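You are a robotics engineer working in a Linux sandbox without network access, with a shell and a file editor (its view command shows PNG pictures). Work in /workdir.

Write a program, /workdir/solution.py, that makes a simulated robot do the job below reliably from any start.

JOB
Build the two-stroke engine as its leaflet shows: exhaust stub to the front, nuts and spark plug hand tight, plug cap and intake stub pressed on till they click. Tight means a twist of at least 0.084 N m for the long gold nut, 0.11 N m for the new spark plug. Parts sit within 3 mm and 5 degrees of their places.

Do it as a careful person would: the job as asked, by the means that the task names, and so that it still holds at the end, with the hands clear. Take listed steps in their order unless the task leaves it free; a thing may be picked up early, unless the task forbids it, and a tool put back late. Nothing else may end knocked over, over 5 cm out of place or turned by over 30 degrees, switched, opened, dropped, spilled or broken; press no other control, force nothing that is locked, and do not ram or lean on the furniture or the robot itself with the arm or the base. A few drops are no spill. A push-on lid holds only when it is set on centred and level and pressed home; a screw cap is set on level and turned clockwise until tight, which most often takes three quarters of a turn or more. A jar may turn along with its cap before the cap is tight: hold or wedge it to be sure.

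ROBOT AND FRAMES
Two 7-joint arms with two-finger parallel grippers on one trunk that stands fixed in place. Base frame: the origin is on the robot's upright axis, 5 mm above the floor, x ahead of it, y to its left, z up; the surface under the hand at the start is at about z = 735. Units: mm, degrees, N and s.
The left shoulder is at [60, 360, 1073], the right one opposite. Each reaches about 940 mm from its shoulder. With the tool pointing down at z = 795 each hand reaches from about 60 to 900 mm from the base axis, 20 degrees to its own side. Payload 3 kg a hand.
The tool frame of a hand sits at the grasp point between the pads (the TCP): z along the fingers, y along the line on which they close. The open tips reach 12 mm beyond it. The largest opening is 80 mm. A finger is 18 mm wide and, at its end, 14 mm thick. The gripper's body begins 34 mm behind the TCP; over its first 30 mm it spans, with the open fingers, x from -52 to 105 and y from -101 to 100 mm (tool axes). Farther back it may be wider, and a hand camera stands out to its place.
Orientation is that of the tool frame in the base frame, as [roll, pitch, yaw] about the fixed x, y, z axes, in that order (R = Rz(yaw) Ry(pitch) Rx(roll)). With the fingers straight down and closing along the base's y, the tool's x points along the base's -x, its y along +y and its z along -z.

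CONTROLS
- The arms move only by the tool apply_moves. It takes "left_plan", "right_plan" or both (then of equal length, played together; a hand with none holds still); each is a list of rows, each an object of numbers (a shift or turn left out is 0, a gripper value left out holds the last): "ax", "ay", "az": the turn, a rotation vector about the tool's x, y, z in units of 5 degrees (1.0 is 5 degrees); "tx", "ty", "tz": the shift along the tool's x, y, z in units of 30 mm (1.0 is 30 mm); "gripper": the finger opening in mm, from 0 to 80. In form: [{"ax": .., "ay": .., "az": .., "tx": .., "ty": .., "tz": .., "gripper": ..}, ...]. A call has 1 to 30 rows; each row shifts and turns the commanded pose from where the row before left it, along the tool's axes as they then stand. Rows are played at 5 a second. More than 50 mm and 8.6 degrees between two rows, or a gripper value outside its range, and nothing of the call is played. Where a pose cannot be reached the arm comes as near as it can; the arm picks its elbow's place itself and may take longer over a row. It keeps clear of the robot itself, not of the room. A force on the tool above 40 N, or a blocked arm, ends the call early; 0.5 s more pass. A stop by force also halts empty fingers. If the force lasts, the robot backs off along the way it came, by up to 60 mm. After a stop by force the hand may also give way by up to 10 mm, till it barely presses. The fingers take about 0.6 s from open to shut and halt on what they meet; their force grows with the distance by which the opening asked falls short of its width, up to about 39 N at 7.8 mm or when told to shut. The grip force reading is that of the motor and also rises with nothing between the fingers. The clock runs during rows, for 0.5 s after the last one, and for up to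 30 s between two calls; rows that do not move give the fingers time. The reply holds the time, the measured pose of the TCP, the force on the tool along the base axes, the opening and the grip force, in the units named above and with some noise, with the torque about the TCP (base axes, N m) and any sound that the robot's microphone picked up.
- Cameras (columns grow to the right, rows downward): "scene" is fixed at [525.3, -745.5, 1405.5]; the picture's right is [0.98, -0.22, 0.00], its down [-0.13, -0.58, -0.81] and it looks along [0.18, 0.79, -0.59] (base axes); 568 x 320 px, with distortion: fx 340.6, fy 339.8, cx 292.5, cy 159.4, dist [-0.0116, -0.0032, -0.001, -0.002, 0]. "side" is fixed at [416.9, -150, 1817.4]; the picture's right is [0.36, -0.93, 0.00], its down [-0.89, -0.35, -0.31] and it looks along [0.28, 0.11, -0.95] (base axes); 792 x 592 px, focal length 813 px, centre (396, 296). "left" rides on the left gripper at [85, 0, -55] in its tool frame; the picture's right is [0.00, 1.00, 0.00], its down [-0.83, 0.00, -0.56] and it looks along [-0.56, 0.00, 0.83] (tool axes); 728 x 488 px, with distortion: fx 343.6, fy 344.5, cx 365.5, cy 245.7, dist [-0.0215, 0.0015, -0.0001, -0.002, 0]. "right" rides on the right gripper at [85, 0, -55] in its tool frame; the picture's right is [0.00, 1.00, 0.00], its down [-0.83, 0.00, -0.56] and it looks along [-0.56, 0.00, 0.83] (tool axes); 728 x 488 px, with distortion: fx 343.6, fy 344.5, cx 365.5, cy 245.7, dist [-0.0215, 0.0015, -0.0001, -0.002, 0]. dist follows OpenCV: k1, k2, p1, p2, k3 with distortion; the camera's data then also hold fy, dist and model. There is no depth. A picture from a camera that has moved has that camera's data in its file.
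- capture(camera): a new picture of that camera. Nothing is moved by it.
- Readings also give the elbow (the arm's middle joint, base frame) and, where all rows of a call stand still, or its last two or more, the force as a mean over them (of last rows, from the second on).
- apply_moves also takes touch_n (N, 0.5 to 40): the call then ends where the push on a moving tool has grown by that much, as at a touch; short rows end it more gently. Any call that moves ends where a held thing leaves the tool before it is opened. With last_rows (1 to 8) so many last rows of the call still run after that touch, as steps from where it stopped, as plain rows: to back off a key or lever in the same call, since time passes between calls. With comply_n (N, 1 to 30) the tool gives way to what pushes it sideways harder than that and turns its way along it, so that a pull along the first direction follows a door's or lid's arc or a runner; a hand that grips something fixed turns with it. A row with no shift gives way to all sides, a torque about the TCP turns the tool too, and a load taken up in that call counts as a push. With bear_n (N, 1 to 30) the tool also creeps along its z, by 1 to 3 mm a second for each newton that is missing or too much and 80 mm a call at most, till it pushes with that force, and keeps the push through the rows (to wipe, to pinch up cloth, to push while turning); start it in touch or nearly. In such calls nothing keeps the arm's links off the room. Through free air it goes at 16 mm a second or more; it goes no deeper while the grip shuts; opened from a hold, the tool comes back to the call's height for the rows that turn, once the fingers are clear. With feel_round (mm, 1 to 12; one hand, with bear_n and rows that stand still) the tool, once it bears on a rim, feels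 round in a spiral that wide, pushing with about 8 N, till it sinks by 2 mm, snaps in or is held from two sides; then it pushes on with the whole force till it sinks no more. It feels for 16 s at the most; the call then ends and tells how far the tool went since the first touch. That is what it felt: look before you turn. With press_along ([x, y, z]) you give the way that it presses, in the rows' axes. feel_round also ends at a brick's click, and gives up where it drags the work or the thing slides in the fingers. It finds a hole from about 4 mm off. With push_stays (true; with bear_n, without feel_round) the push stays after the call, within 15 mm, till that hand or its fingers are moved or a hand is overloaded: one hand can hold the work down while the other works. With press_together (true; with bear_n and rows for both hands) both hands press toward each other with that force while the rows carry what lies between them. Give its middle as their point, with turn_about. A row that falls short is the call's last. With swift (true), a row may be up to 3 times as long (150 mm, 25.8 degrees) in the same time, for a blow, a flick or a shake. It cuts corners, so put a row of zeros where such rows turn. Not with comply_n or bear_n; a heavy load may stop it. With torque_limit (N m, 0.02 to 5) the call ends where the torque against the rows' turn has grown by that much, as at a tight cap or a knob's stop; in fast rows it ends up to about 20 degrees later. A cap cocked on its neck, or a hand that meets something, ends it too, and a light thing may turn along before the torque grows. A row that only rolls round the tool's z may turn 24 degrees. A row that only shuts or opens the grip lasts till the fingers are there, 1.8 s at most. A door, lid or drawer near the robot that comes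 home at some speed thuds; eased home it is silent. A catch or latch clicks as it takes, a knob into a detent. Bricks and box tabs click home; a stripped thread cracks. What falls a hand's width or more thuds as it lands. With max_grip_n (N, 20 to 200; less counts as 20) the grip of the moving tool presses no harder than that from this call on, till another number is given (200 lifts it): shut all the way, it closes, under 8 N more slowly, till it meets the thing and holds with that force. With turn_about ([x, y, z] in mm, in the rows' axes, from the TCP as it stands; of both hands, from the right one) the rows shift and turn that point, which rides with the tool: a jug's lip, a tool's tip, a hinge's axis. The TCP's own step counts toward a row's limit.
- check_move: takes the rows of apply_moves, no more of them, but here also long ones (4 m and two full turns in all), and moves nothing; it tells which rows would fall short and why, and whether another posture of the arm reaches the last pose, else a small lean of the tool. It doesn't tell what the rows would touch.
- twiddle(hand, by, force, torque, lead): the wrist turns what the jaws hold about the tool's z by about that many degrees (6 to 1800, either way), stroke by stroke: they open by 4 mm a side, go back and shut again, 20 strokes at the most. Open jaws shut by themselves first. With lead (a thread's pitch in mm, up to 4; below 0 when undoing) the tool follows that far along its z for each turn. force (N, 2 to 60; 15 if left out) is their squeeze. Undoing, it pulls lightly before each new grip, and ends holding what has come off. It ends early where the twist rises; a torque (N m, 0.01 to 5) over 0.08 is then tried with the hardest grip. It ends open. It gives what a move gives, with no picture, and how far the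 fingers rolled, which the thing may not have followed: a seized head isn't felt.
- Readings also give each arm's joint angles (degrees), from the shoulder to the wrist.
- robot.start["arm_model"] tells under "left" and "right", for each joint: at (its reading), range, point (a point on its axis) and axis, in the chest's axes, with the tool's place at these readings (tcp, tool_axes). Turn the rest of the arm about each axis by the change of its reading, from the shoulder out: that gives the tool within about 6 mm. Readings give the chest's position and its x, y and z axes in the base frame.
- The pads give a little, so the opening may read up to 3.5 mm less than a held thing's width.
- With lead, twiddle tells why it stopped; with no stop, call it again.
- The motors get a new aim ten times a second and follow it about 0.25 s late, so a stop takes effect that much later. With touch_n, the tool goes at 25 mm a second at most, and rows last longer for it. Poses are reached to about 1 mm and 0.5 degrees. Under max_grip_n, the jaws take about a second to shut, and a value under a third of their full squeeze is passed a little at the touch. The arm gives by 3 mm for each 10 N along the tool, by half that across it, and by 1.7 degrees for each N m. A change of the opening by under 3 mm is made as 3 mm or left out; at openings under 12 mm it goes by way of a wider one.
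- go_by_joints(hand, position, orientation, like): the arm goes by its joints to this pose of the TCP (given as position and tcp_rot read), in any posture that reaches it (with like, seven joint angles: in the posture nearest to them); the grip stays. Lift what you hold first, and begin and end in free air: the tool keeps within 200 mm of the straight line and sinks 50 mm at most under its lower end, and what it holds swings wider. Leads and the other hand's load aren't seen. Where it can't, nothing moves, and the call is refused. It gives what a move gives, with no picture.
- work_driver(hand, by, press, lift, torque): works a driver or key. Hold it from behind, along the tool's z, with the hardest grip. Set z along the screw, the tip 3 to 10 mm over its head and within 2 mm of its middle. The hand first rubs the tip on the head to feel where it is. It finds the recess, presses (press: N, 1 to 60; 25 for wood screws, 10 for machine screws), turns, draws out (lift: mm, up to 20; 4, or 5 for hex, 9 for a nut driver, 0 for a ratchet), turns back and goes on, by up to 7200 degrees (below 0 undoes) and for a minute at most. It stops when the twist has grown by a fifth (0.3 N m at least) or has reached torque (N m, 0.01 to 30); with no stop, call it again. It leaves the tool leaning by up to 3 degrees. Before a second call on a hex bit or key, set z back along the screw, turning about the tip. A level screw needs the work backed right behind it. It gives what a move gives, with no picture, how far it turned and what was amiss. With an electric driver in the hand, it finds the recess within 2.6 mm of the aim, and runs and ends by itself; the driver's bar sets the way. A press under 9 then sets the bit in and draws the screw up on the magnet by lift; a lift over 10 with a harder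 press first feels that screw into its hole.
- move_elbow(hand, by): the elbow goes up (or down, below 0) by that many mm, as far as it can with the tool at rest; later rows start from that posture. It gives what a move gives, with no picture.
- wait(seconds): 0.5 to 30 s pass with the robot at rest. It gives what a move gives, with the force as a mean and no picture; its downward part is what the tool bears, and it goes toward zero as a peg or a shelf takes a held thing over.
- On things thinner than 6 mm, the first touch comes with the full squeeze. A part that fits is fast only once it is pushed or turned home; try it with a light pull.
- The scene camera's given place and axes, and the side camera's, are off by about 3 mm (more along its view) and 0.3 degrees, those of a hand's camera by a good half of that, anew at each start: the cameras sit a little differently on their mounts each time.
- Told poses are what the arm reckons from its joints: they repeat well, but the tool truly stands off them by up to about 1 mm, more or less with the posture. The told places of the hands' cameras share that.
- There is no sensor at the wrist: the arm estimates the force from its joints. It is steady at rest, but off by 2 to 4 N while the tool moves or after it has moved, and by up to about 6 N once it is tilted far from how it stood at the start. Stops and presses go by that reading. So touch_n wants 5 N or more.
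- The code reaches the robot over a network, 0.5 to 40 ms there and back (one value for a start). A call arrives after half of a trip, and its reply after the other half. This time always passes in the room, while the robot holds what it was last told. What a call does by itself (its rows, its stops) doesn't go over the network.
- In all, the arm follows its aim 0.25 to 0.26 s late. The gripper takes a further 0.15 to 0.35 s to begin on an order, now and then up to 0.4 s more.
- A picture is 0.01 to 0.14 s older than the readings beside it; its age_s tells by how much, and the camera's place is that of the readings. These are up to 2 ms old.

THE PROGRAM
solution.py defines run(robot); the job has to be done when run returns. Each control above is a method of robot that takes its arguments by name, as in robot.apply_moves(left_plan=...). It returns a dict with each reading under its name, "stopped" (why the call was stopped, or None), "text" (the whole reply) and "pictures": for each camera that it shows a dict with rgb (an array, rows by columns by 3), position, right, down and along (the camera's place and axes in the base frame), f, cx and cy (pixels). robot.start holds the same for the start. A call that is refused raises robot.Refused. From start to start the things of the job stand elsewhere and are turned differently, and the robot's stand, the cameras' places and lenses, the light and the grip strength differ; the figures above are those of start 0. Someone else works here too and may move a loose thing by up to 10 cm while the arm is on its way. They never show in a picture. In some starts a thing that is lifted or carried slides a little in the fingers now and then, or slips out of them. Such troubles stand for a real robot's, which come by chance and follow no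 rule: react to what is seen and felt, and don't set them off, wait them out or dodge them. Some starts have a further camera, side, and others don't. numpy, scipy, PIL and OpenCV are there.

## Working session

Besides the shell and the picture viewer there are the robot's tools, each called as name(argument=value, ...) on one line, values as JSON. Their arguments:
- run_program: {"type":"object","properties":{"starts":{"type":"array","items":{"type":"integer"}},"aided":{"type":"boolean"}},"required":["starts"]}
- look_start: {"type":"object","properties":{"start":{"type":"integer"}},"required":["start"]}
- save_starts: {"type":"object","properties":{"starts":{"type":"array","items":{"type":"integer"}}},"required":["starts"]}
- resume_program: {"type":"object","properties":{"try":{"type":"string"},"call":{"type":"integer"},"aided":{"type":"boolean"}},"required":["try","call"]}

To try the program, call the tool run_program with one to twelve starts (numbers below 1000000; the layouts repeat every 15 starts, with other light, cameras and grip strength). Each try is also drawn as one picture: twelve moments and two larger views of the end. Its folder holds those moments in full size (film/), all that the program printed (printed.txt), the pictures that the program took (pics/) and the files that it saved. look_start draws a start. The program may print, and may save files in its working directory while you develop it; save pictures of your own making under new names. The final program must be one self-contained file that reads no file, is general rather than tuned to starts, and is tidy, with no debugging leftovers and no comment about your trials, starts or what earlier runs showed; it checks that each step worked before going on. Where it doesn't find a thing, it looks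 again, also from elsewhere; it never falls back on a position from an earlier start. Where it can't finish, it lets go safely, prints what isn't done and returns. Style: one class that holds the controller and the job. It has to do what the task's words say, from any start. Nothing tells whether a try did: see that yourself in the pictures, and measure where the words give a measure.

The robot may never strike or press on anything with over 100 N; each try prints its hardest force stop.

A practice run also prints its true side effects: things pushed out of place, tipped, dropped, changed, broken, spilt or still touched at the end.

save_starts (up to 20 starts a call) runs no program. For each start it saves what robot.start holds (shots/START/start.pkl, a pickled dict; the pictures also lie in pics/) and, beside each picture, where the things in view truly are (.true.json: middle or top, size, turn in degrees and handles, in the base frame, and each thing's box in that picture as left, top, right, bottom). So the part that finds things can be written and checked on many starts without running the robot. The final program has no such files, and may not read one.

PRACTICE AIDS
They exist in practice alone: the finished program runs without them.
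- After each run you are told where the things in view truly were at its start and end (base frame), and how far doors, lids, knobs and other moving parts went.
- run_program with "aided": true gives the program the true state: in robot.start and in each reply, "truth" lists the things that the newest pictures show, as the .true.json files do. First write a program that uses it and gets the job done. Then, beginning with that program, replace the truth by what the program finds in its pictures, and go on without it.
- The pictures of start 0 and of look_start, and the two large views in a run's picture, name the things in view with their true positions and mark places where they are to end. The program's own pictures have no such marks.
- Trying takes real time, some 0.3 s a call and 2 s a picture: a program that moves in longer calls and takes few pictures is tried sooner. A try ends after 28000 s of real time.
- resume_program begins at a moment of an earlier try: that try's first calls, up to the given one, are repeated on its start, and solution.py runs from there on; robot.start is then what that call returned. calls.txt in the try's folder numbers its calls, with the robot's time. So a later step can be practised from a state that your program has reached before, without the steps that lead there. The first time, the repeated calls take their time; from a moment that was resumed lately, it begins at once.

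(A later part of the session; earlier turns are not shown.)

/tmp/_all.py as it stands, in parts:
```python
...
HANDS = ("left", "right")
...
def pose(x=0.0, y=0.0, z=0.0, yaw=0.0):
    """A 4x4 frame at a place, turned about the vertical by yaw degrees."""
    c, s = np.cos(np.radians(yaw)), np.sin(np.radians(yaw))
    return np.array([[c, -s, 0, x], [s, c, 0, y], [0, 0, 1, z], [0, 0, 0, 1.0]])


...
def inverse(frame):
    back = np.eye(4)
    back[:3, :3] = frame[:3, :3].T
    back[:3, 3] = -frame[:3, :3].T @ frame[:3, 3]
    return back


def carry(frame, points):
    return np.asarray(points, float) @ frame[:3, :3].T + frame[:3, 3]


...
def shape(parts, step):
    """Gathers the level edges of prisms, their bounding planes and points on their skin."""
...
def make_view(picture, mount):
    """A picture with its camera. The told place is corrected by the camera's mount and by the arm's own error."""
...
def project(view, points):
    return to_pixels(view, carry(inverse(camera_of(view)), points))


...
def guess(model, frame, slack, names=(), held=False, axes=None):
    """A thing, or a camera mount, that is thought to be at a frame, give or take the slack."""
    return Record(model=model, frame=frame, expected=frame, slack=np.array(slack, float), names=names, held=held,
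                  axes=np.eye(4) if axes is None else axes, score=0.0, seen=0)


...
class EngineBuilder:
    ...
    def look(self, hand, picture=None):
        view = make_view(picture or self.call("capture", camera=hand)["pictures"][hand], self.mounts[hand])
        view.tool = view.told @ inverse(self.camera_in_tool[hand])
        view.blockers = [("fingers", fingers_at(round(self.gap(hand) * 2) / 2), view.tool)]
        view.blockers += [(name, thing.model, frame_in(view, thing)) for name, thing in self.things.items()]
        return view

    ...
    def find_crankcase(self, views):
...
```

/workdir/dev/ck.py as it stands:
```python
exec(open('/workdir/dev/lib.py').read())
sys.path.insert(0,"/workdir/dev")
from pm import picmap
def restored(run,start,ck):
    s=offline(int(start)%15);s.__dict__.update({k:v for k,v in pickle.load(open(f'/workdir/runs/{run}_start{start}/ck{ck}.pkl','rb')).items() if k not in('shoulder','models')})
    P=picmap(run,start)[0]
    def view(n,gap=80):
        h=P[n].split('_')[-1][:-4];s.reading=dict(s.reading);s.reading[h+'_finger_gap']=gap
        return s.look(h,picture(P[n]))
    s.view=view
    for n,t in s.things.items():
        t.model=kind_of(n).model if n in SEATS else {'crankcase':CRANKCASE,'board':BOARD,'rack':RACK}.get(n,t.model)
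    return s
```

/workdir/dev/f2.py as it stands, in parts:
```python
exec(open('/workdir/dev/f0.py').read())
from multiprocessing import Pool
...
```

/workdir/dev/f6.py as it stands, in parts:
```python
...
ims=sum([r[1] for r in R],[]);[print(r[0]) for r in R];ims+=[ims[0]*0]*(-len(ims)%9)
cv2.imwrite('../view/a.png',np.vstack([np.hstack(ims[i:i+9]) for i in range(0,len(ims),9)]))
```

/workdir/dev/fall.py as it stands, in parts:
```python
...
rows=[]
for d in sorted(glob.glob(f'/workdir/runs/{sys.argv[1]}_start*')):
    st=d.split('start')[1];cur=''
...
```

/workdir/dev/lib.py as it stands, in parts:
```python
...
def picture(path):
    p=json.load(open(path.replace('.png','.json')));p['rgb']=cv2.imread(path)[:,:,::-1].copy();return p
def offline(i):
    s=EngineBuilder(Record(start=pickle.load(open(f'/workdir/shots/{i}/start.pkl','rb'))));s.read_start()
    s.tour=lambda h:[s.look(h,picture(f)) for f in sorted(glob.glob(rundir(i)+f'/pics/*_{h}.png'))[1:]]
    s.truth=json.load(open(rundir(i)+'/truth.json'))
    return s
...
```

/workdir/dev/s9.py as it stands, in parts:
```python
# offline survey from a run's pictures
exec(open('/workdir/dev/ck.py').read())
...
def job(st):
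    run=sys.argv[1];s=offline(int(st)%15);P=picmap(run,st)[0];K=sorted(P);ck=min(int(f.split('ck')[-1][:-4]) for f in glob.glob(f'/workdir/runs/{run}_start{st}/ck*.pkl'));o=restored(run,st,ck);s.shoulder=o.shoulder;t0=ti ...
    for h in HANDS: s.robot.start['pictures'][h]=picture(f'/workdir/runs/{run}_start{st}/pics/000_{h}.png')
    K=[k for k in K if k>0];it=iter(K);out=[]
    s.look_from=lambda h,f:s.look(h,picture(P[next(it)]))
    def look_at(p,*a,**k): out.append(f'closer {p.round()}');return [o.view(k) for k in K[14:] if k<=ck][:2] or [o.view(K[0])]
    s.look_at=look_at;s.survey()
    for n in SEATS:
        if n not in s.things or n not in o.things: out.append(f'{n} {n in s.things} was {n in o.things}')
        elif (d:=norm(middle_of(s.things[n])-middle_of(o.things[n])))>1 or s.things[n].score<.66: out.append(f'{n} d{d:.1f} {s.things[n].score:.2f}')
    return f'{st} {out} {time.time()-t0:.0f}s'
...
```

run_program(starts=[0,1,2,4,6,8,12,13,14,16,42,11], aided=true)

```text
start 0: the program ran to its end; ended at 1935 s after 826 calls; force stops 1, the hardest at 69 N; side effects: none; picture: runs/031_start0/film.png
truly, at the start (base frame, mm): green base gasket middle [594.0, 343.0, 752.0], turned -70.0 degrees; copper head gasket middle [698.0, 380.0, 752.0], turned -70.0 degrees; finned cylinder barrel middle [515.0, 138.0, 766.0], turned 10.0 degrees; small finned head middle [654.0, 212.0, 748.0], turned -102.0 degrees; hollow dowel middle [782.0, 155.0, 743.0], turned 56.0 degrees; hollow dowel middle [763.0, -50.0, 743.0], turned 81.0 degrees; thick black washer middle [719.0, -180.0, 760.0], turned -78.0 degrees; thick black washer middle [730.0, -229.0, 760.0], turned -78.0 degrees; thick black washer middle [740.0, -278.0, 760.0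], turned -78.0 degrees; thick black washer middle [751.0, -327.0, 760.0], turned -78.0 degrees; reed valve middle [804.0, 37.0, 752.0], turned -60.0 degrees; long gold nut middle [668.0, -191.0, 758.0], turned -78.0 degrees; long gold nut middle [679.0, -240.0, 758.0], turned -78.0 degrees; long gold nut middle [689.0, -289.0, 758.0], turned -78.0 degrees; long gold nut middle [700.0, -338.0, 758.0], turned -78.0 degrees; new spark plug middle [799.0, -265.0, 774.0], turned -78.0 degrees
truly, at the end (base frame, mm): copper head gasket middle [672.0, 42.0, 891.0], turned -81.0 degrees; finned cylinder barrel middle [663.0, 41.0, 860.0], turned -80.0 degrees; small finned head middle [671.0, 43.0, 905.0], turned -81.0 degrees; hollow dowel middle [704.0, 19.0, 831.0], turned 85.0 degrees; hollow dowel middle [639.0, 66.0, 833.0], turned 117.0 degrees; thick black washer middle [694.0, 74.0, 920.0], turned -75.0 degrees; thick black washer middle [647.0, 11.0, 920.0], turned -73.0 degrees; thick black washer middle [703.0, 19.0, 920.0], turned -52.0 degrees; thick black washer middle [639.0, 66.0, 920.0], turned -51.0 degrees; reed valve middle [685.0, -38.0, 798.0], turned 99.0 degrees; long gold nut middle [695.0, 75.0, 930.0], turned -98.0 degrees; long gold nut middle [648.0, 11.0, 930.0], turned -37.0 degrees; long gold nut middle [703.0, 19.0, 930.0], turned -45.0 degrees; long gold nut middle [639.0, 66.0, 930.0], turned -43.0 degrees; new spark plug middle [671.0, 43.0, 939.0], turned -42.0 degrees; red plug cap middle [671.0, 43.0, 964.0], turned -43.0 degrees
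The copper head gasket: it slipped out of the fingers.
The reed valve: the fingers did not close on it.
fitted 18

start 1: the program ran to its end; ended at 531 s after 310 calls; force stops 0; side effects: none; picture: runs/031_start1/film.png
truly, at the start (base frame, mm): green base gasket middle [508.0, 292.0, 747.0], turned -76.0 degrees; copper head gasket middle [614.0, 319.0, 747.0], turned -76.0 degrees; finned cylinder barrel middle [802.0, -56.0, 761.0], turned -16.0 degrees; small finned head middle [747.0, 176.0, 743.0], turned -92.0 degrees; hollow dowel middle [944.0, -315.0, 738.0], turned 164.0 degrees; hollow dowel middle [836.0, -405.0, 738.0], turned -125.0 degrees; thick black washer middle [715.0, -199.0, 755.0], turned -76.0 degrees; thick black washer middle [727.0, -247.0, 755.0], turned -76.0 degrees; thick black washer middle [738.0, -296.0, 755.0], turned -76.0 degrees; thick black washer middle [750.0, -344.0, 755.0], turned -76.0 degrees; reed valve middle [480.0, -157.0, 747.0], turned -177.0 degrees; long gold nut middle [664.0, -211.0, 753.0], turned -76.0 degrees; long gold nut middle [676.0, -260.0, 753.0], turned -76.0 degrees; long gold nut middle [688.0, -308.0, 753.0], turned -76.0 degrees; long gold nut middle [700.0, -357.0, 753.0], turned -76.0 degrees; new spark plug middle [797.0, -282.0, 770.0], turned -76.0 degrees
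truly, at the end (base frame, mm): green base gasket middle [508.0, 292.0, 747.0], turned -76.0 degrees; copper head gasket middle [614.0, 319.0, 747.0], turned -76.0 degrees; finned cylinder barrel middle [802.0, -56.0, 761.0], turned -16.0 degrees; small finned head middle [747.0, 176.0, 743.0], turned -92.0 degrees; hollow dowel middle [639.0, -170.0, 735.0], turned 125.0 degrees; hollow dowel middle [709.0, -24.0, 826.0], turned -116.0 degrees; thick black washer middle [713.0, -198.0, 755.0], turned -77.0 degrees; thick black washer middle [725.0, -247.0, 755.0], turned -77.0 degrees; thick black washer middle [736.0, -296.0, 755.0], turned -77.0 degrees; thick black washer middle [748.0, -344.0, 755.0], turned -77.0 degrees; reed valve middle [480.0, -157.0, 747.0], turned -177.0 degrees; long gold nut middle [662.0, -210.0, 753.0], turned -76.0 degrees; long gold nut middle [674.0, -259.0, 753.0], turned -76.0 degrees; long gold nut middle [686.0, -308.0, 753.0], turned -77.0 degrees; long gold nut middle [697.0, -356.0, 753.0], turned -76.0 degrees; new spark plug middle [795.0, -282.0, 770.0], turned -77.0 degrees
The dowel: it slipped out of the fingers.
The dowel: the hand could not get at it.
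The dowel: it was not quite where it had been seen.
The dowel: it was not quite where it had been seen.
The dowel: the hand could not get at it.
The dowel: the hand could not get at it.
The dowel: the hand could not get at it.
FAILED Setback('the hand could not get at it')
fitted 1

start 2: the program ran to its end; ended at 1812 s after 733 calls; force stops 0; side effects: none; picture: runs/031_start2/film.png
truly, at the start (base frame, mm): green base gasket middle [550.0, 398.0, 758.0], turned -78.0 degrees; copper head gasket middle [658.0, 421.0, 758.0], turned -78.0 degrees; finned cylinder barrel middle [543.0, 139.0, 773.0], turned 119.0 degrees; small finned head middle [680.0, 280.0, 755.0], turned -52.0 degrees; hollow dowel middle [752.0, -340.0, 749.0], turned -17.0 degrees; hollow dowel middle [776.0, 82.0, 749.0], turned -141.0 degrees; thick black washer middle [708.0, -104.0, 766.0], turned -74.0 degrees; thick black washer middle [722.0, -152.0, 766.0], turned -74.0 degrees; thick black washer middle [736.0, -200.0, 766.0], turned -74.0 degrees; thick black washer middle [749.0, -248.0, 766.0], turned -74.0 degrees; reed valve middle [509.0, -18.0, 758.0], turned -26.0 degrees; long gold nut middle [658.0, -118.0, 765.0], turned -74.0 degrees; long gold nut middle [672.0, -166.0, 765.0], turned -74.0 degrees; long gold nut middle [686.0, -214.0, 765.0], turned -74.0 degrees; long gold nut middle [699.0, -262.0, 765.0], turned -74.0 degrees; new spark plug middle [793.0, -183.0, 781.0], turned -74.0 degrees
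truly, at the end (base frame, mm): green base gasket middle [677.0, 84.0, 834.0], turned -77.0 degrees; copper head gasket middle [676.0, 84.0, 898.0], turned -76.0 degrees; finned cylinder barrel middle [667.0, 82.0, 866.0], turned -77.0 degrees; small finned head middle [676.0, 84.0, 912.0], turned -77.0 degrees; hollow dowel middle [642.0, 105.0, 837.0], turned 31.0 degrees; hollow dowel middle [710.0, 63.0, 837.0], turned 3.0 degrees; thick black washer middle [696.0, 117.0, 926.0], turned -69.0 degrees; thick black washer middle [655.0, 51.0, 926.0], turned -69.0 degrees; thick black washer middle [710.0, 64.0, 926.0], turned -47.0 degrees; thick black washer middle [642.0, 105.0, 926.0], turned -48.0 degrees; reed valve middle [696.0, 4.0, 804.0], turned -76.0 degrees; long gold nut middle [697.0, 118.0, 937.0], turned -72.0 degrees; long gold nut middle [655.0, 50.0, 937.0], turned -58.0 degrees; long gold nut middle [710.0, 63.0, 937.0], turned -127.0 degrees; long gold nut middle [642.0, 105.0, 937.0], turned -65.0 degrees; new spark plug middle [676.0, 84.0, 945.0], turned -41.0 degrees
fitted 18

start 4: the program ran to its end; ended at 1915 s after 819 calls; force stops 4, the hardest at 49 N; side effects: none; picture: runs/031_start4/film.png
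truly, at the start (base frame, mm): green base gasket middle [737.0, 361.0, 751.0], turned -92.0 degrees; copper head gasket middle [847.0, 357.0, 751.0], turned -92.0 degrees; finned cylinder barrel middle [441.0, 60.0, 766.0], turned -67.0 degrees; small finned head middle [751.0, 224.0, 748.0], turned 167.0 degrees; hollow dowel middle [598.0, -367.0, 742.0], turned -87.0 degrees; hollow dowel middle [778.0, -396.0, 742.0], turned 44.0 degrees; thick black washer middle [645.0, -150.0, 759.0], turned -106.0 degrees; thick black washer middle [631.0, -198.0, 759.0], turned -106.0 degrees; thick black washer middle [617.0, -246.0, 759.0], turned -106.0 degrees; thick black washer middle [604.0, -294.0, 759.0], turned -106.0 degrees; reed valve middle [781.0, -26.0, 751.0], turned 92.0 degrees; long gold nut middle [595.0, -135.0, 758.0], turned -106.0 degrees; long gold nut middle [581.0, -184.0, 758.0], turned -106.0 degrees; long gold nut middle [567.0, -232.0, 758.0], turned -106.0 degrees; long gold nut middle [554.0, -280.0, 758.0], turned -106.0 degrees; new spark plug middle [675.0, -262.0, 774.0], turned -106.0 degrees
truly, at the end (base frame, mm): green base gasket middle [666.0, 52.0, 827.0], turned -101.0 degrees; copper head gasket middle [666.0, 52.0, 891.0], turned -101.0 degrees; finned cylinder barrel middle [657.0, 54.0, 859.0], turned -101.0 degrees; small finned head middle [666.0, 52.0, 904.0], turned -101.0 degrees; hollow dowel middle [688.0, 20.0, 830.0], turned -58.0 degrees; hollow dowel middle [644.0, 85.0, 831.0], turned 1.0 degrees; thick black washer middle [699.0, 74.0, 919.0], turned -87.0 degrees; thick black washer middle [634.0, 30.0, 919.0], turned -58.0 degrees; thick black washer middle [688.0, 20.0, 919.0], turned -101.0 degrees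; thick black washer middle [644.0, 85.0, 919.0], turned -70.0 degrees; reed valve middle [651.0, -28.0, 797.0], turned 79.0 degrees; long gold nut middle [699.0, 74.0, 929.0], turned -82.0 degrees; long gold nut middle [633.0, 30.0, 929.0], turned -118.0 degrees; long gold nut middle [688.0, 19.0, 929.0], turned -137.0 degrees; long gold nut middle [644.0, 85.0, 929.0], turned -120.0 degrees; new spark plug middle [666.0, 52.0, 938.0], turned -64.0 degrees
The dowel: it slipped out of the fingers.
fitted 18

start 6: the program ran to its end; ended at 1692 s after 706 calls; force stops 0; side effects: none; picture: runs/031_start6/film.png
truly, at the start (base frame, mm): green base gasket middle [598.0, 447.0, 761.0], turned -81.0 degrees; copper head gasket middle [707.0, 464.0, 761.0], turned -81.0 degrees; finned cylinder barrel middle [753.0, 184.0, 776.0], turned 115.0 degrees; small finned head middle [614.0, 320.0, 758.0], turned -66.0 degrees; hollow dowel middle [636.0, -287.0, 752.0], turned 61.0 degrees; hollow dowel middle [524.0, 100.0, 752.0], turned 124.0 degrees; thick black washer middle [590.0, -43.0, 769.0], turned -85.0 degrees; thick black washer middle [594.0, -93.0, 769.0], turned -85.0 degrees; thick black washer middle [598.0, -143.0, 769.0], turned -85.0 degrees; thick black washer middle [602.0, -193.0, 769.0], turned -85.0 degrees; reed valve middle [821.0, -122.0, 761.0], turned -126.0 degrees; long gold nut middle [538.0, -47.0, 768.0], turned -85.0 degrees; long gold nut middle [542.0, -97.0, 768.0], turned -85.0 degrees; long gold nut middle [546.0, -147.0, 768.0], turned -85.0 degrees; long gold nut middle [551.0, -197.0, 768.0], turned -85.0 degrees; new spark plug middle [658.0, -138.0, 784.0], turned -85.0 degrees
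truly, at the end (base frame, mm): green base gasket middle [629.0, 147.0, 837.0], turned -81.0 degrees; copper head gasket middle [628.0, 147.0, 901.0], turned -80.0 degrees; finned cylinder barrel middle [619.0, 145.0, 869.0], turned -81.0 degrees; small finned head middle [628.0, 147.0, 914.0], turned -80.0 degrees; hollow dowel middle [660.0, 124.0, 841.0], turned 26.0 degrees; hollow dowel middle [596.0, 170.0, 840.0], turned 106.0 degrees; thick black washer middle [651.0, 179.0, 929.0], turned -39.0 degrees; thick black washer middle [605.0, 115.0, 929.0], turned -56.0 degrees; thick black washer middle [661.0, 124.0, 929.0], turned -77.0 degrees; thick black washer middle [596.0, 170.0, 929.0], turned -61.0 degrees; reed valve middle [643.0, 66.0, 807.0], turned -80.0 degrees; long gold nut middle [651.0, 179.0, 939.0], turned -63.0 degrees; long gold nut middle [605.0, 115.0, 939.0], turned -77.0 degrees; long gold nut middle [660.0, 124.0, 939.0], turned -87.0 degrees; long gold nut middle [596.0, 170.0, 939.0], turned -84.0 degrees; new spark plug middle [628.0, 147.0, 948.0], turned -46.0 degrees
The green base gasket: it slipped out of the fingers.
fitted 18

start 8: the program ran to its end; ended at 1616 s after 667 calls; force stops 0; side effects: none; picture: runs/031_start8/film.png
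truly, at the start (base frame, mm): green base gasket middle [520.0, 569.0, 764.0], turned -69.0 degrees; copper head gasket middle [623.0, 609.0, 764.0], turned -69.0 degrees; finned cylinder barrel middle [482.0, 413.0, 779.0], turned -5.0 degrees; small finned head middle [635.0, 455.0, 761.0], turned -86.0 degrees; hollow dowel middle [829.0, 212.0, 755.0], turned -89.0 degrees; hollow dowel middle [504.0, 241.0, 755.0], turned 112.0 degrees; thick black washer middle [680.0, 78.0, 772.0], turned -73.0 degrees; thick black washer middle [694.0, 30.0, 772.0], turned -73.0 degrees; thick black washer middle [709.0, -18.0, 772.0], turned -73.0 degrees; thick black washer middle [724.0, -65.0, 772.0], turned -73.0 degrees; reed valve middle [538.0, -4.0, 764.0], turned -79.0 degrees; long gold nut middle [630.0, 63.0, 771.0], turned -73.0 degrees; long gold nut middle [645.0, 15.0, 771.0], turned -73.0 degrees; long gold nut middle [659.0, -33.0, 771.0], turned -73.0 degrees; long gold nut middle [674.0, -81.0, 771.0], turned -73.0 degrees; new spark plug middle [766.0, 0.0, 787.0], turned -73.0 degrees
truly, at the end (base frame, mm): green base gasket middle [644.0, 268.0, 840.0], turned -77.0 degrees; copper head gasket middle [643.0, 268.0, 904.0], turned -77.0 degrees; finned cylinder barrel middle [634.0, 265.0, 872.0], turned -77.0 degrees; small finned head middle [644.0, 268.0, 917.0], turned -77.0 degrees; hollow dowel middle [610.0, 288.0, 844.0], turned -106.0 degrees; hollow dowel middle [677.0, 247.0, 842.0], turned 109.0 degrees; thick black washer middle [663.0, 301.0, 932.0], turned -73.0 degrees; thick black washer middle [622.0, 234.0, 932.0], turned -39.0 degrees; thick black washer middle [676.0, 246.0, 932.0], turned -39.0 degrees; thick black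 washer middle [610.0, 289.0, 932.0], turned -85.0 degrees; reed valve middle [662.0, 187.0, 810.0], turned -76.0 degrees; long gold nut middle [664.0, 301.0, 942.0], turned -60.0 degrees; long gold nut middle [622.0, 234.0, 942.0], turned -58.0 degrees; long gold nut middle [677.0, 247.0, 942.0], turned -65.0 degrees; long gold nut middle [609.0, 288.0, 942.0], turned -50.0 degrees; new spark plug middle [644.0, 268.0, 951.0], turned -44.0 degrees
fitted 18

start 12: the program ran to its end; ended at 1840 s after 785 calls; force stops 0; side effects: none; picture: runs/031_start12/film.png
truly, at the start (base frame, mm): green base gasket middle [650.0, 439.0, 762.0], turned -95.0 degrees; copper head gasket middle [759.0, 430.0, 762.0], turned -95.0 degrees; finned cylinder barrel middle [415.0, 98.0, 776.0], turned 3.0 degrees; small finned head middle [680.0, 297.0, 758.0], turned -49.0 degrees; hollow dowel middle [766.0, 14.0, 753.0], turned 30.0 degrees; hollow dowel middle [752.0, -24.0, 753.0], turned 149.0 degrees; thick black washer middle [517.0, -77.0, 770.0], turned -87.0 degrees; thick black washer middle [520.0, -127.0, 770.0], turned -87.0 degrees; thick black washer middle [523.0, -176.0, 770.0], turned -87.0 degrees; thick black washer middle [526.0, -226.0, 770.0], turned -87.0 degrees; reed valve middle [727.0, 157.0, 762.0], turned -169.0 degrees; long gold nut middle [466.0, -79.0, 768.0], turned -87.0 degrees; long gold nut middle [468.0, -129.0, 768.0], turned -87.0 degrees; long gold nut middle [471.0, -179.0, 768.0], turned -87.0 degrees; long gold nut middle [474.0, -229.0, 768.0], turned -87.0 degrees; new spark plug middle [583.0, -173.0, 784.0], turned -87.0 degrees
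truly, at the end (base frame, mm): green base gasket middle [604.0, 111.0, 838.0], turned -91.0 degrees; copper head gasket middle [603.0, 111.0, 901.0], turned -91.0 degrees; finned cylinder barrel middle [595.0, 112.0, 870.0], turned -91.0 degrees; small finned head middle [603.0, 110.0, 915.0], turned -91.0 degrees; thick black washer middle [631.0, 138.0, 930.0], turned -49.0 degrees; thick black washer middle [575.0, 84.0, 930.0], turned -62.0 degrees; thick black washer middle [632.0, 82.0, 930.0], turned -76.0 degrees; thick black washer middle [576.0, 140.0, 930.0], turned -49.0 degrees; reed valve middle [603.0, 30.0, 808.0], turned 89.0 degrees; long gold nut middle [632.0, 139.0, 940.0], turned -46.0 degrees; long gold nut middle [575.0, 84.0, 940.0], turned -51.0 degrees; long gold nut middle [631.0, 83.0, 940.0], turned -55.0 degrees; long gold nut middle [576.0, 140.0, 940.0], turned -53.0 degrees; new spark plug middle [603.0, 110.0, 949.0], turned -70.0 degrees; red plug cap middle [603.0, 110.0, 974.0], turned -54.0 degrees; black intake stub middle [603.0, 30.0, 837.0], turned -90.0 degrees
The reed valve: it slipped out of the fingers.
fitted 18

start 13: the program ran to its end; ended at 1704 s after 666 calls; force stops 0; side effects: none; picture: runs/031_start13/film.png
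truly, at the start (base frame, mm): green base gasket middle [811.0, 339.0, 765.0], turned -107.0 degrees; copper head gasket middle [916.0, 306.0, 765.0], turned -107.0 degrees; finned cylinder barrel middle [513.0, 217.0, 779.0], turned -71.0 degrees; small finned head middle [701.0, 199.0, 761.0], turned 124.0 degrees; hollow dowel middle [490.0, -173.0, 756.0], turned 31.0 degrees; hollow dowel middle [750.0, -409.0, 756.0], turned 25.0 degrees; thick black washer middle [636.0, -174.0, 773.0], turned -100.0 degrees; thick black washer middle [627.0, -223.0, 773.0], turned -100.0 degrees; thick black washer middle [618.0, -272.0, 773.0], turned -100.0 degrees; thick black washer middle [609.0, -322.0, 773.0], turned -100.0 degrees; reed valve middle [840.0, -346.0, 765.0], turned 108.0 degrees; long gold nut middle [585.0, -164.0, 771.0], turned -100.0 degrees; long gold nut middle [576.0, -214.0, 771.0], turned -100.0 degrees; long gold nut middle [567.0, -263.0, 771.0], turned -100.0 degrees; long gold nut middle [558.0, -312.0, 771.0], turned -100.0 degrees; new spark plug middle [677.0, -283.0, 788.0], turned -100.0 degrees
truly, at the end (base frame, mm): green base gasket middle [662.0, 27.0, 841.0], turned -100.0 degrees; copper head gasket middle [662.0, 27.0, 904.0], turned -100.0 degrees; finned cylinder barrel middle [653.0, 30.0, 873.0], turned -100.0 degrees; small finned head middle [662.0, 27.0, 918.0], turned 80.0 degrees; hollow dowel middle [639.0, 60.0, 844.0], turned 15.0 degrees; thick black washer middle [695.0, 50.0, 933.0], turned -82.0 degrees; thick black washer middle [629.0, 4.0, 933.0], turned -64.0 degrees; thick black washer middle [685.0, -5.0, 933.0], turned -75.0 degrees; thick black washer middle [639.0, 59.0, 933.0], turned -71.0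 degrees; reed valve middle [648.0, -53.0, 811.0], turned -99.0 degrees; long gold nut middle [694.0, 50.0, 943.0], turned -82.0 degrees; long gold nut middle [629.0, 4.0, 943.0], turned -109.0 degrees; long gold nut middle [684.0, -6.0, 943.0], turned -134.0 degrees; long gold nut middle [639.0, 60.0, 943.0], turned -56.0 degrees; new spark plug middle [662.0, 27.0, 952.0], turned -64.0 degrees; red plug cap middle [662.0, 27.0, 977.0], turned -63.0 degrees
fitted 18

start 14: the program ran to its end; ended at 2096 s after 853 calls; force stops 2, the hardest at 62 N; side effects: none; picture: runs/031_start14/film.png
truly, at the start (base frame, mm): green base gasket middle [579.0, 506.0, 759.0], turned -81.0 degrees; copper head gasket middle [688.0, 524.0, 759.0], turned -81.0 degrees; finned cylinder barrel middle [397.0, 303.0, 773.0], turned 134.0 degrees; small finned head middle [669.0, 387.0, 755.0], turned -167.0 degrees; hollow dowel middle [533.0, -100.0, 750.0], turned -158.0 degrees; hollow dowel middle [568.0, 37.0, 747.0], turned 113.0 degrees; thick black washer middle [657.0, -30.0, 767.0], turned -90.0 degrees; thick black washer middle [657.0, -80.0, 767.0], turned -90.0 degrees; thick black washer middle [657.0, -130.0, 767.0], turned -90.0 degrees; thick black washer middle [657.0, -180.0, 767.0], turned -90.0 degrees; reed valve middle [501.0, 121.0, 759.0], turned 81.0 degrees; long gold nut middle [605.0, -30.0, 765.0], turned -90.0 degrees; long gold nut middle [605.0, -80.0, 765.0], turned -90.0 degrees; long gold nut middle [605.0, -130.0, 765.0], turned -90.0 degrees; long gold nut middle [605.0, -180.0, 765.0], turned -90.0 degrees; new spark plug middle [717.0, -130.0, 781.0], turned -90.0 degrees
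truly, at the end (base frame, mm): green base gasket middle [616.0, 171.0, 835.0], turned -79.0 degrees; copper head gasket middle [615.0, 171.0, 898.0], turned -80.0 degrees; finned cylinder barrel middle [606.0, 169.0, 867.0], turned -79.0 degrees; small finned head middle [616.0, 170.0, 912.0], turned -79.0 degrees; hollow dowel middle [649.0, 148.0, 838.0], turned -144.0 degrees; hollow dowel middle [583.0, 192.0, 838.0], turned -130.0 degrees; thick black washer middle [637.0, 203.0, 926.0], turned -65.0 degrees; thick black washer middle [594.0, 137.0, 926.0], turned -58.0 degrees; thick black washer middle [649.0, 147.0, 926.0], turned -146.0 degrees; thick black washer middle [583.0, 193.0, 926.0], turned -55.0 degrees; reed valve middle [630.0, 90.0, 805.0], turned -79.0 degrees; long gold nut middle [638.0, 203.0, 937.0], turned -56.0 degrees; long gold nut middle [593.0, 137.0, 937.0], turned -104.0 degrees; long gold nut middle [648.0, 148.0, 937.0], turned -83.0 degrees; long gold nut middle [583.0, 192.0, 937.0], turned -64.0 degrees; new spark plug middle [616.0, 170.0, 945.0], turned 107.0 degrees
The washer: it slipped out of the fingers.
The long gold nut: it slipped out of the fingers.
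The spark plug: it slipped out of the fingers.
The reed valve: it slipped out of the fingers.
fitted 18

start 16: the program ran to its end; ended at 1877 s after 771 calls; force stops 0; side effects: none; picture: runs/031_start16/film.png
truly, at the start (base frame, mm): green base gasket middle [490.0, 390.0, 765.0], turned -76.0 degrees; copper head gasket middle [597.0, 417.0, 765.0], turned -76.0 degrees; finned cylinder barrel middle [784.0, 43.0, 779.0], turned -16.0 degrees; small finned head middle [729.0, 274.0, 761.0], turned -92.0 degrees; hollow dowel middle [926.0, -217.0, 755.0], turned 164.0 degrees; hollow dowel middle [818.0, -306.0, 755.0], turned -125.0 degrees; thick black washer middle [697.0, -100.0, 772.0], turned -76.0 degrees; thick black washer middle [709.0, -149.0, 772.0], turned -76.0 degrees; thick black washer middle [721.0, -197.0, 772.0], turned -76.0 degrees; thick black washer middle [733.0, -246.0, 772.0], turned -76.0 degrees; reed valve middle [462.0, -58.0, 764.0], turned -177.0 degrees; long gold nut middle [647.0, -112.0, 771.0], turned -76.0 degrees; long gold nut middle [659.0, -161.0, 771.0], turned -76.0 degrees; long gold nut middle [670.0, -210.0, 771.0], turned -76.0 degrees; long gold nut middle [682.0, -258.0, 771.0], turned -76.0 degrees; new spark plug middle [779.0, -183.0, 787.0], turned -76.0 degrees
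truly, at the end (base frame, mm): green base gasket middle [659.0, 97.0, 841.0], turned -80.0 degrees; copper head gasket middle [658.0, 97.0, 904.0], turned -80.0 degrees; finned cylinder barrel middle [650.0, 96.0, 872.0], turned -80.0 degrees; small finned head middle [659.0, 97.0, 918.0], turned -80.0 degrees; hollow dowel middle [626.0, 120.0, 845.0], turned 30.0 degrees; hollow dowel middle [691.0, 75.0, 843.0], turned -103.0 degrees; thick black washer middle [681.0, 130.0, 932.0], turned -40.0 degrees; thick black washer middle [636.0, 65.0, 932.0], turned -66.0 degrees; thick black washer middle [691.0, 75.0, 932.0], turned -70.0 degrees; thick black washer middle [626.0, 120.0, 932.0], turned -36.0 degrees; reed valve middle [673.0, 16.0, 810.0], turned 100.0 degrees; long gold nut middle [681.0, 130.0, 943.0], turned -61.0 degrees; long gold nut middle [636.0, 65.0, 943.0], turned -61.0 degrees; long gold nut middle [691.0, 75.0, 943.0], turned -129.0 degrees; long gold nut middle [626.0, 120.0, 943.0], turned -51.0 degrees; new spark plug middle [659.0, 97.0, 951.0], turned -43.0 degrees
The copper head gasket: it slipped out of the fingers.
fitted 18

start 42: the program ran to its end; ended at 1836 s after 763 calls; force stops 0; side effects: none; picture: runs/031_start42/film.png
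truly, at the start (base frame, mm): green base gasket middle [699.0, 389.0, 755.0], turned -95.0 degrees; copper head gasket middle [808.0, 380.0, 755.0], turned -95.0 degrees; finned cylinder barrel middle [464.0, 47.0, 770.0], turned 3.0 degrees; small finned head middle [729.0, 246.0, 752.0], turned -49.0 degrees; hollow dowel middle [815.0, -37.0, 746.0], turned 30.0 degrees; hollow dowel middle [801.0, -75.0, 746.0], turned 149.0 degrees; thick black washer middle [567.0, -128.0, 763.0], turned -87.0 degrees; thick black washer middle [569.0, -177.0, 763.0], turned -87.0 degrees; thick black washer middle [572.0, -227.0, 763.0], turned -87.0 degrees; thick black washer middle [575.0, -277.0, 763.0], turned -87.0 degrees; reed valve middle [776.0, 106.0, 755.0], turned -169.0 degrees; long gold nut middle [515.0, -130.0, 762.0], turned -87.0 degrees; long gold nut middle [517.0, -180.0, 762.0], turned -87.0 degrees; long gold nut middle [520.0, -230.0, 762.0], turned -87.0 degrees; long gold nut middle [523.0, -280.0, 762.0], turned -87.0 degrees; new spark plug middle [632.0, -224.0, 778.0], turned -87.0 degrees
truly, at the end (base frame, mm): green base gasket middle [653.0, 61.0, 831.0], turned -91.0 degrees; copper head gasket middle [653.0, 61.0, 895.0], turned -91.0 degrees; finned cylinder barrel middle [644.0, 60.0, 863.0], turned -90.0 degrees; small finned head middle [653.0, 59.0, 909.0], turned -91.0 degrees; hollow dowel middle [625.0, 89.0, 834.0], turned -13.0 degrees; hollow dowel middle [680.0, 32.0, 834.0], turned 161.0 degrees; thick black washer middle [681.0, 87.0, 923.0], turned -55.0 degrees; thick black washer middle [624.0, 33.0, 923.0], turned -70.0 degrees; thick black washer middle [680.0, 31.0, 923.0], turned -70.0 degrees; thick black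 washer middle [625.0, 89.0, 923.0], turned -67.0 degrees; reed valve middle [652.0, -22.0, 801.0], turned 88.0 degrees; long gold nut middle [681.0, 88.0, 934.0], turned -88.0 degrees; long gold nut middle [624.0, 33.0, 934.0], turned -87.0 degrees; long gold nut middle [680.0, 32.0, 934.0], turned -82.0 degrees; long gold nut middle [625.0, 89.0, 934.0], turned -128.0 degrees; new spark plug middle [653.0, 59.0, 942.0], turned -75.0 degrees
The long gold nut: it slipped out of the fingers.
fitted 18

start 11: the program ran to its end; ended at 2000 s after 832 calls; force stops 0; side effects: none; picture: runs/031_start11/film.png
truly, at the start (base frame, mm): green base gasket middle [737.0, 140.0, 762.0], turned -102.0 degrees; copper head gasket middle [845.0, 117.0, 762.0], turned -102.0 degrees; finned cylinder barrel middle [509.0, -202.0, 777.0], turned -42.0 degrees; small finned head middle [796.0, -7.0, 759.0], turned 93.0 degrees; hollow dowel middle [827.0, -193.0, 753.0], turned -73.0 degrees; hollow dowel middle [712.0, -135.0, 761.0], turned 88.0 degrees; thick black washer middle [558.0, -369.0, 770.0], turned -100.0 degrees; thick black washer middle [550.0, -419.0, 770.0], turned -100.0 degrees; thick black washer middle [541.0, -468.0, 770.0], turned -100.0 degrees; thick black washer middle [532.0, -517.0, 770.0], turned -100.0 degrees; reed valve middle [772.0, -463.0, 762.0], turned -90.0 degrees; long gold nut middle [507.0, -360.0, 769.0], turned -100.0 degrees; long gold nut middle [499.0, -410.0, 769.0], turned -100.0 degrees; long gold nut middle [490.0, -459.0, 769.0], turned -100.0 degrees; long gold nut middle [481.0, -508.0, 769.0], turned -100.0 degrees; new spark plug middle [600.0, -478.0, 785.0], turned -100.0 degrees
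truly, at the end (base frame, mm): green base gasket middle [681.0, -178.0, 838.0], turned -104.0 degrees; finned cylinder barrel middle [672.0, -176.0, 870.0], turned -103.0 degrees; small finned head middle [681.0, -178.0, 916.0], turned 76.0 degrees; hollow dowel middle [660.0, -144.0, 842.0], turned 10.0 degrees; thick black washer middle [714.0, -158.0, 930.0], turned -83.0 degrees; thick black washer middle [647.0, -198.0, 930.0], turned -82.0 degrees; thick black washer middle [701.0, -212.0, 930.0], turned -74.0 degrees; thick black washer middle [660.0, -144.0, 930.0], turned -59.0 degrees; reed valve middle [661.0, -258.0, 808.0], turned -104.0 degrees; long gold nut middle [714.0, -157.0, 941.0], turned -31.0 degrees; long gold nut middle [647.0, -198.0, 941.0], turned -84.0 degrees; long gold nut middle [701.0, -211.0, 941.0], turned -92.0 degrees; long gold nut middle [660.0, -144.0, 941.0], turned -75.0 degrees; new spark plug middle [681.0, -178.0, 949.0], turned -6.0 degrees; red plug cap middle [681.0, -178.0, 974.0], turned -66.0 degrees; black intake stub middle [661.0, -258.0, 837.0], turned -59.0 degrees
The long gold nut: it slipped out of the fingers.
The spark plug: it slipped out of the fingers.
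fitted 18
```

```bash
cd /workdir; for d in runs/031_start*; do echo -n "${d#runs/031_start}: "; grep -a " worked" $d/log.txt | sed 's/np.float64//g; s/ worked//; s/[() ]//g' | tr '\n' ' '; echo; done; grep -a -A12 "CHECKPOINT dowel 2" runs/031_start16/log.txt >/dev/null; awk '/CHECKPOINT dowel 1/{p=1} /CHECKPOINT green/{p=0} p' runs/031_start0/log.txt | grep -aE "bear_n|guide|PLAN|worked|lower" | sed 's/.press_along.*\]}//' | cut -c1-220; cat shots/0/pics/*.true.json 2>/dev/null | head -c 600
```

```text
0: [88.0,0,0.0,0] [88.0,0,90.0,0] 
1: [0.1,0,88.1,0] 
11: [-0.2,0,87.8,0] [89.8,2,87.8,0] 
12: [0.1,0,89.1,1] [87.1,1,89.1,1] 
13: [87.9,1,-0.1,0] [87.9,1,87.9,1] 
14: [88.8,1,-3.2,90] [88.8,1,87.8,2] 
16: [-0.2,0,87.8,0] [89.8,0,87.8,0] 
2: [0.1,0,88.1,3] [88.1,3,88.1,3] 
4: [87.9,1,-0.1,0] [87.9,1,88.9,179] 
42: [-0.7,0,87.3,0] [90.3,1,87.3,0] 
6: [88.7,0,-0.3,0] [88.7,0,87.7,0] 
8: [0.1,0,88.1,0] [89.1,3,88.1,0] 
PLAN dowel 1 left c6 det0 tilt 17 grip 12 w10.5 yaw 138 turn -2 span 662 open 20 0s
 lower True 101.0 [-0.69 -0.13 57.61] r[ 0.06  0.21 -0.16]
 guide #120 h 9.6 [27.98 28.19 97.07] r[-0.15 -0.02 -0.  ] 0.16/31
 guide #128 h 2.0 [27.38 28.35 89.5 ] r[ 0.15 -0.88 -0.  ] 0.72/96
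  #146 apply_moves right {'bear_n': 12,  p[706.0, 16.9, 843.3] F[-2.0, 2.0, 11.7] gap 9.4/39.8 
 worked [(np.float64(88.0), 0), (np.float64(0.0), 0)]
PLAN dowel 2 right c16 det1 tilt 10 grip 9 w10.5 yaw -173 turn -69 span 714 open 22 CRAMPED swivel 37 7s
 lower True 8.0 [ 0.54  0.04 -1.41] r[ 0.   -0.25 -0.11]
PLAN dowel 2 left c0 det0 tilt 12 grip 12 w10.5 yaw 120 turn 30 span 628 open 20 0s
 lower True 101.0 [ 0.57 -0.05 59.97] r[ 0.1  -0.17  0.25]
 guide #216 h 2.9 [-27.69 -28.08  90.39] r[ 0.21  0.85 -0.  ] 0.72/71
  #231 apply_moves right {'bear_n': 12,  p[636.6, 67.7, 841.2] F[-2.0, -4.5, 12.9] gap 9.4/38.8 
 worked [(np.float64(88.0), 0), (np.float64(90.0), 0)]
{"time_s": 0.0, "things": [{"name": "green base gasket", "centre": [594.0, 343.0, 752.0], "size": [78.0, 78.0, 2.0], "yaw": -70.0, "tilt": 0, "foot_top_z": [751.0, 753.0], "box": [496, 123, 559, 191]}, {"name": "copper head gasket", "centre": [698.0, 380.0, 752.0], "size": [78.0, 78.0, 2.0], "yaw": -70.0, "tilt": 0, "foot_top_z": [751.0, 753.0], "box": [507, 197, 561, 250]}, {"name": "finned cylinder barrel", "centre": [515.0, 138.0, 766.0], "size": [90.0, 105.0, 62.0], "yaw": 10.0, "tilt": 0, "foot_top_z": [735.0, 797.0], "box": [332, 44, 429, 144]}, {"name": "small finned head", "centre": [6
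```

View /workdir/runs/031_start0/film.png

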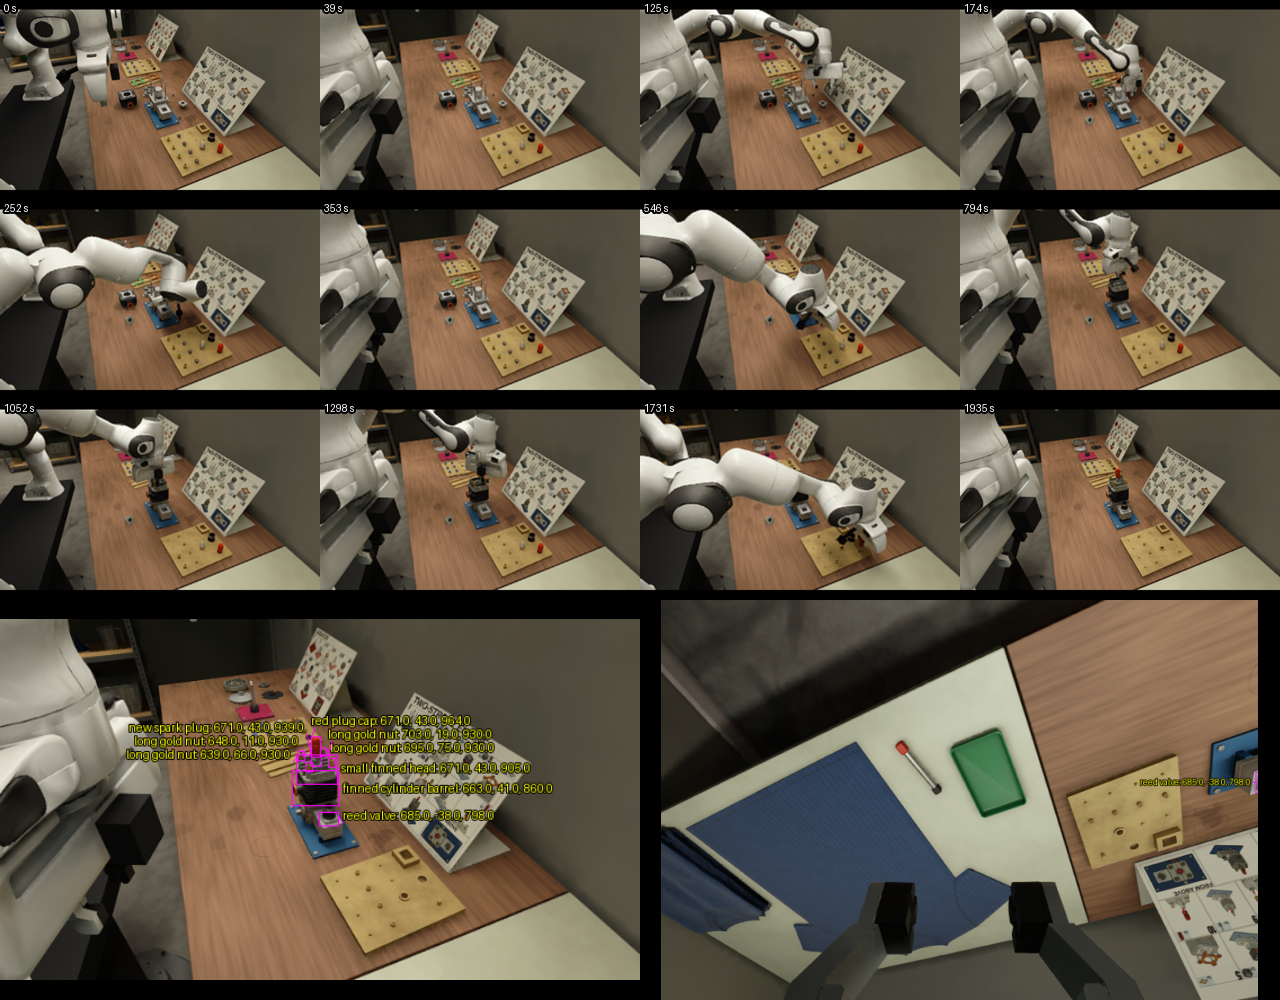

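```bash
cd /workdir/dev && export OMP_NUM_THREADS=1; ls ../runs/031_start0/film | tail -4; cat > end.py <<'EOF'
exec(open('/workdir/dev/f0.py').read())
ims=[]
for d in sorted(glob.glob(f'/workdir/runs/{sys.argv[1]}_start*')):
    st=d.split('start')[1];s=offline(0);P=picture(d+'/pics/000_scene.png');v=make_view(P,guess(None,np.eye(4),[1]*6))
    for h in HANDS: s.robot.start['pictures'][h]=picture(d+f'/pics/000_{h}.png')
    c=s.find_crankcase([s.look(h,s.robot.start['pictures'][h]) for h in HANDS]);c=c.frame if c else pose(660,50,740,-90)
    im=cv2.imread(sorted(glob.glob(d+'/film/*'))[-1]);k=im.shape[1]/v.rgb.shape[1];p=project(v,carry(c,(30,0,130)))*k;r=170*k*v.focal[0]/carry(inverse(v.told),c[:3,3])[2];z=130/r
    im=cv2.warpAffine(im,np.array([[z,0,80-z*p[0]],[0,z,130-z*p[1]]]),(160,260),flags=cv2.INTER_CUBIC);im=np.uint8(255*(im/255.)**.75);cv2.putText(im,st,(2,14),0,.5,(0,255,255),1);ims.append(im)
ims+=[ims[0]*0]*(-len(ims)%6)
cv2.imwrite('../view/a.png',np.vstack([np.hstack(ims[i:i+6]) for i in range(0,len(ims),6)]))
EOF
python3 end.py 031; for d in ../runs/031_start*; do awk '/CHECKPOINT cap/{p=1} p' $d/log.txt | grep -aE "guide|heard" | sed -E 's/.*(heard: [a-z, ]*).*/\1/; s/ guide #[0-9]+ (h [-0-9.]+).* ([0-9.]+\/[0-9]+)$/\1 \2/' | tr '\n' ';'; echo; done
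```

```text
08_1052s.png
09_1298s.png
10_1731s.png
11_1935s.png
heard: snap;h -1.3 0.89/115;h 0.4 0.86/168;heard: snap;h 1.0 0.74/250;

heard: snap;h -2.7 0.84/115;h 0.9 0.85/168;heard: snap;h 1.0 0.67/257;
heard: snap;h -1.9 0.85/115;heard: thud ;h 0.7 0.84/168;heard: snap;h 0.6 0.69/249;
heard: snap;h -1.3 0.84/114;h -0.9 0.95/141;heard: snap;h 0.1 0.74/258;
heard: snap;h -0.6 0.89/115;heard: thud ;h -0.2 0.93/168;heard: snap ;h 0.3 0.74/258;
heard: snap;h -1.3 0.87/115;h -0.3 0.93/168;heard: snap;h 0.6 0.75/258;
heard: snap;h -1.7 0.89/115;h 0.5 0.90/168;heard: snap;h 0.4 0.74/249;
heard: snap;h -1.5 0.79/114;h -0.1 0.86/168;heard: snap;h 0.4 0.73/257;
heard: snap;h -3.4 0.86/115;h -0.6 0.93/168;heard: snap;h 0.4 0.73/258;
heard: snap;h -2.9 0.87/115;h -0.5 0.91/168;heard: snap;h 0.4 0.72/256;
heard: snap;h -1.3 0.88/116;h -0.4 0.89/168;heard: snap;h 3.3 0.87/244;
```

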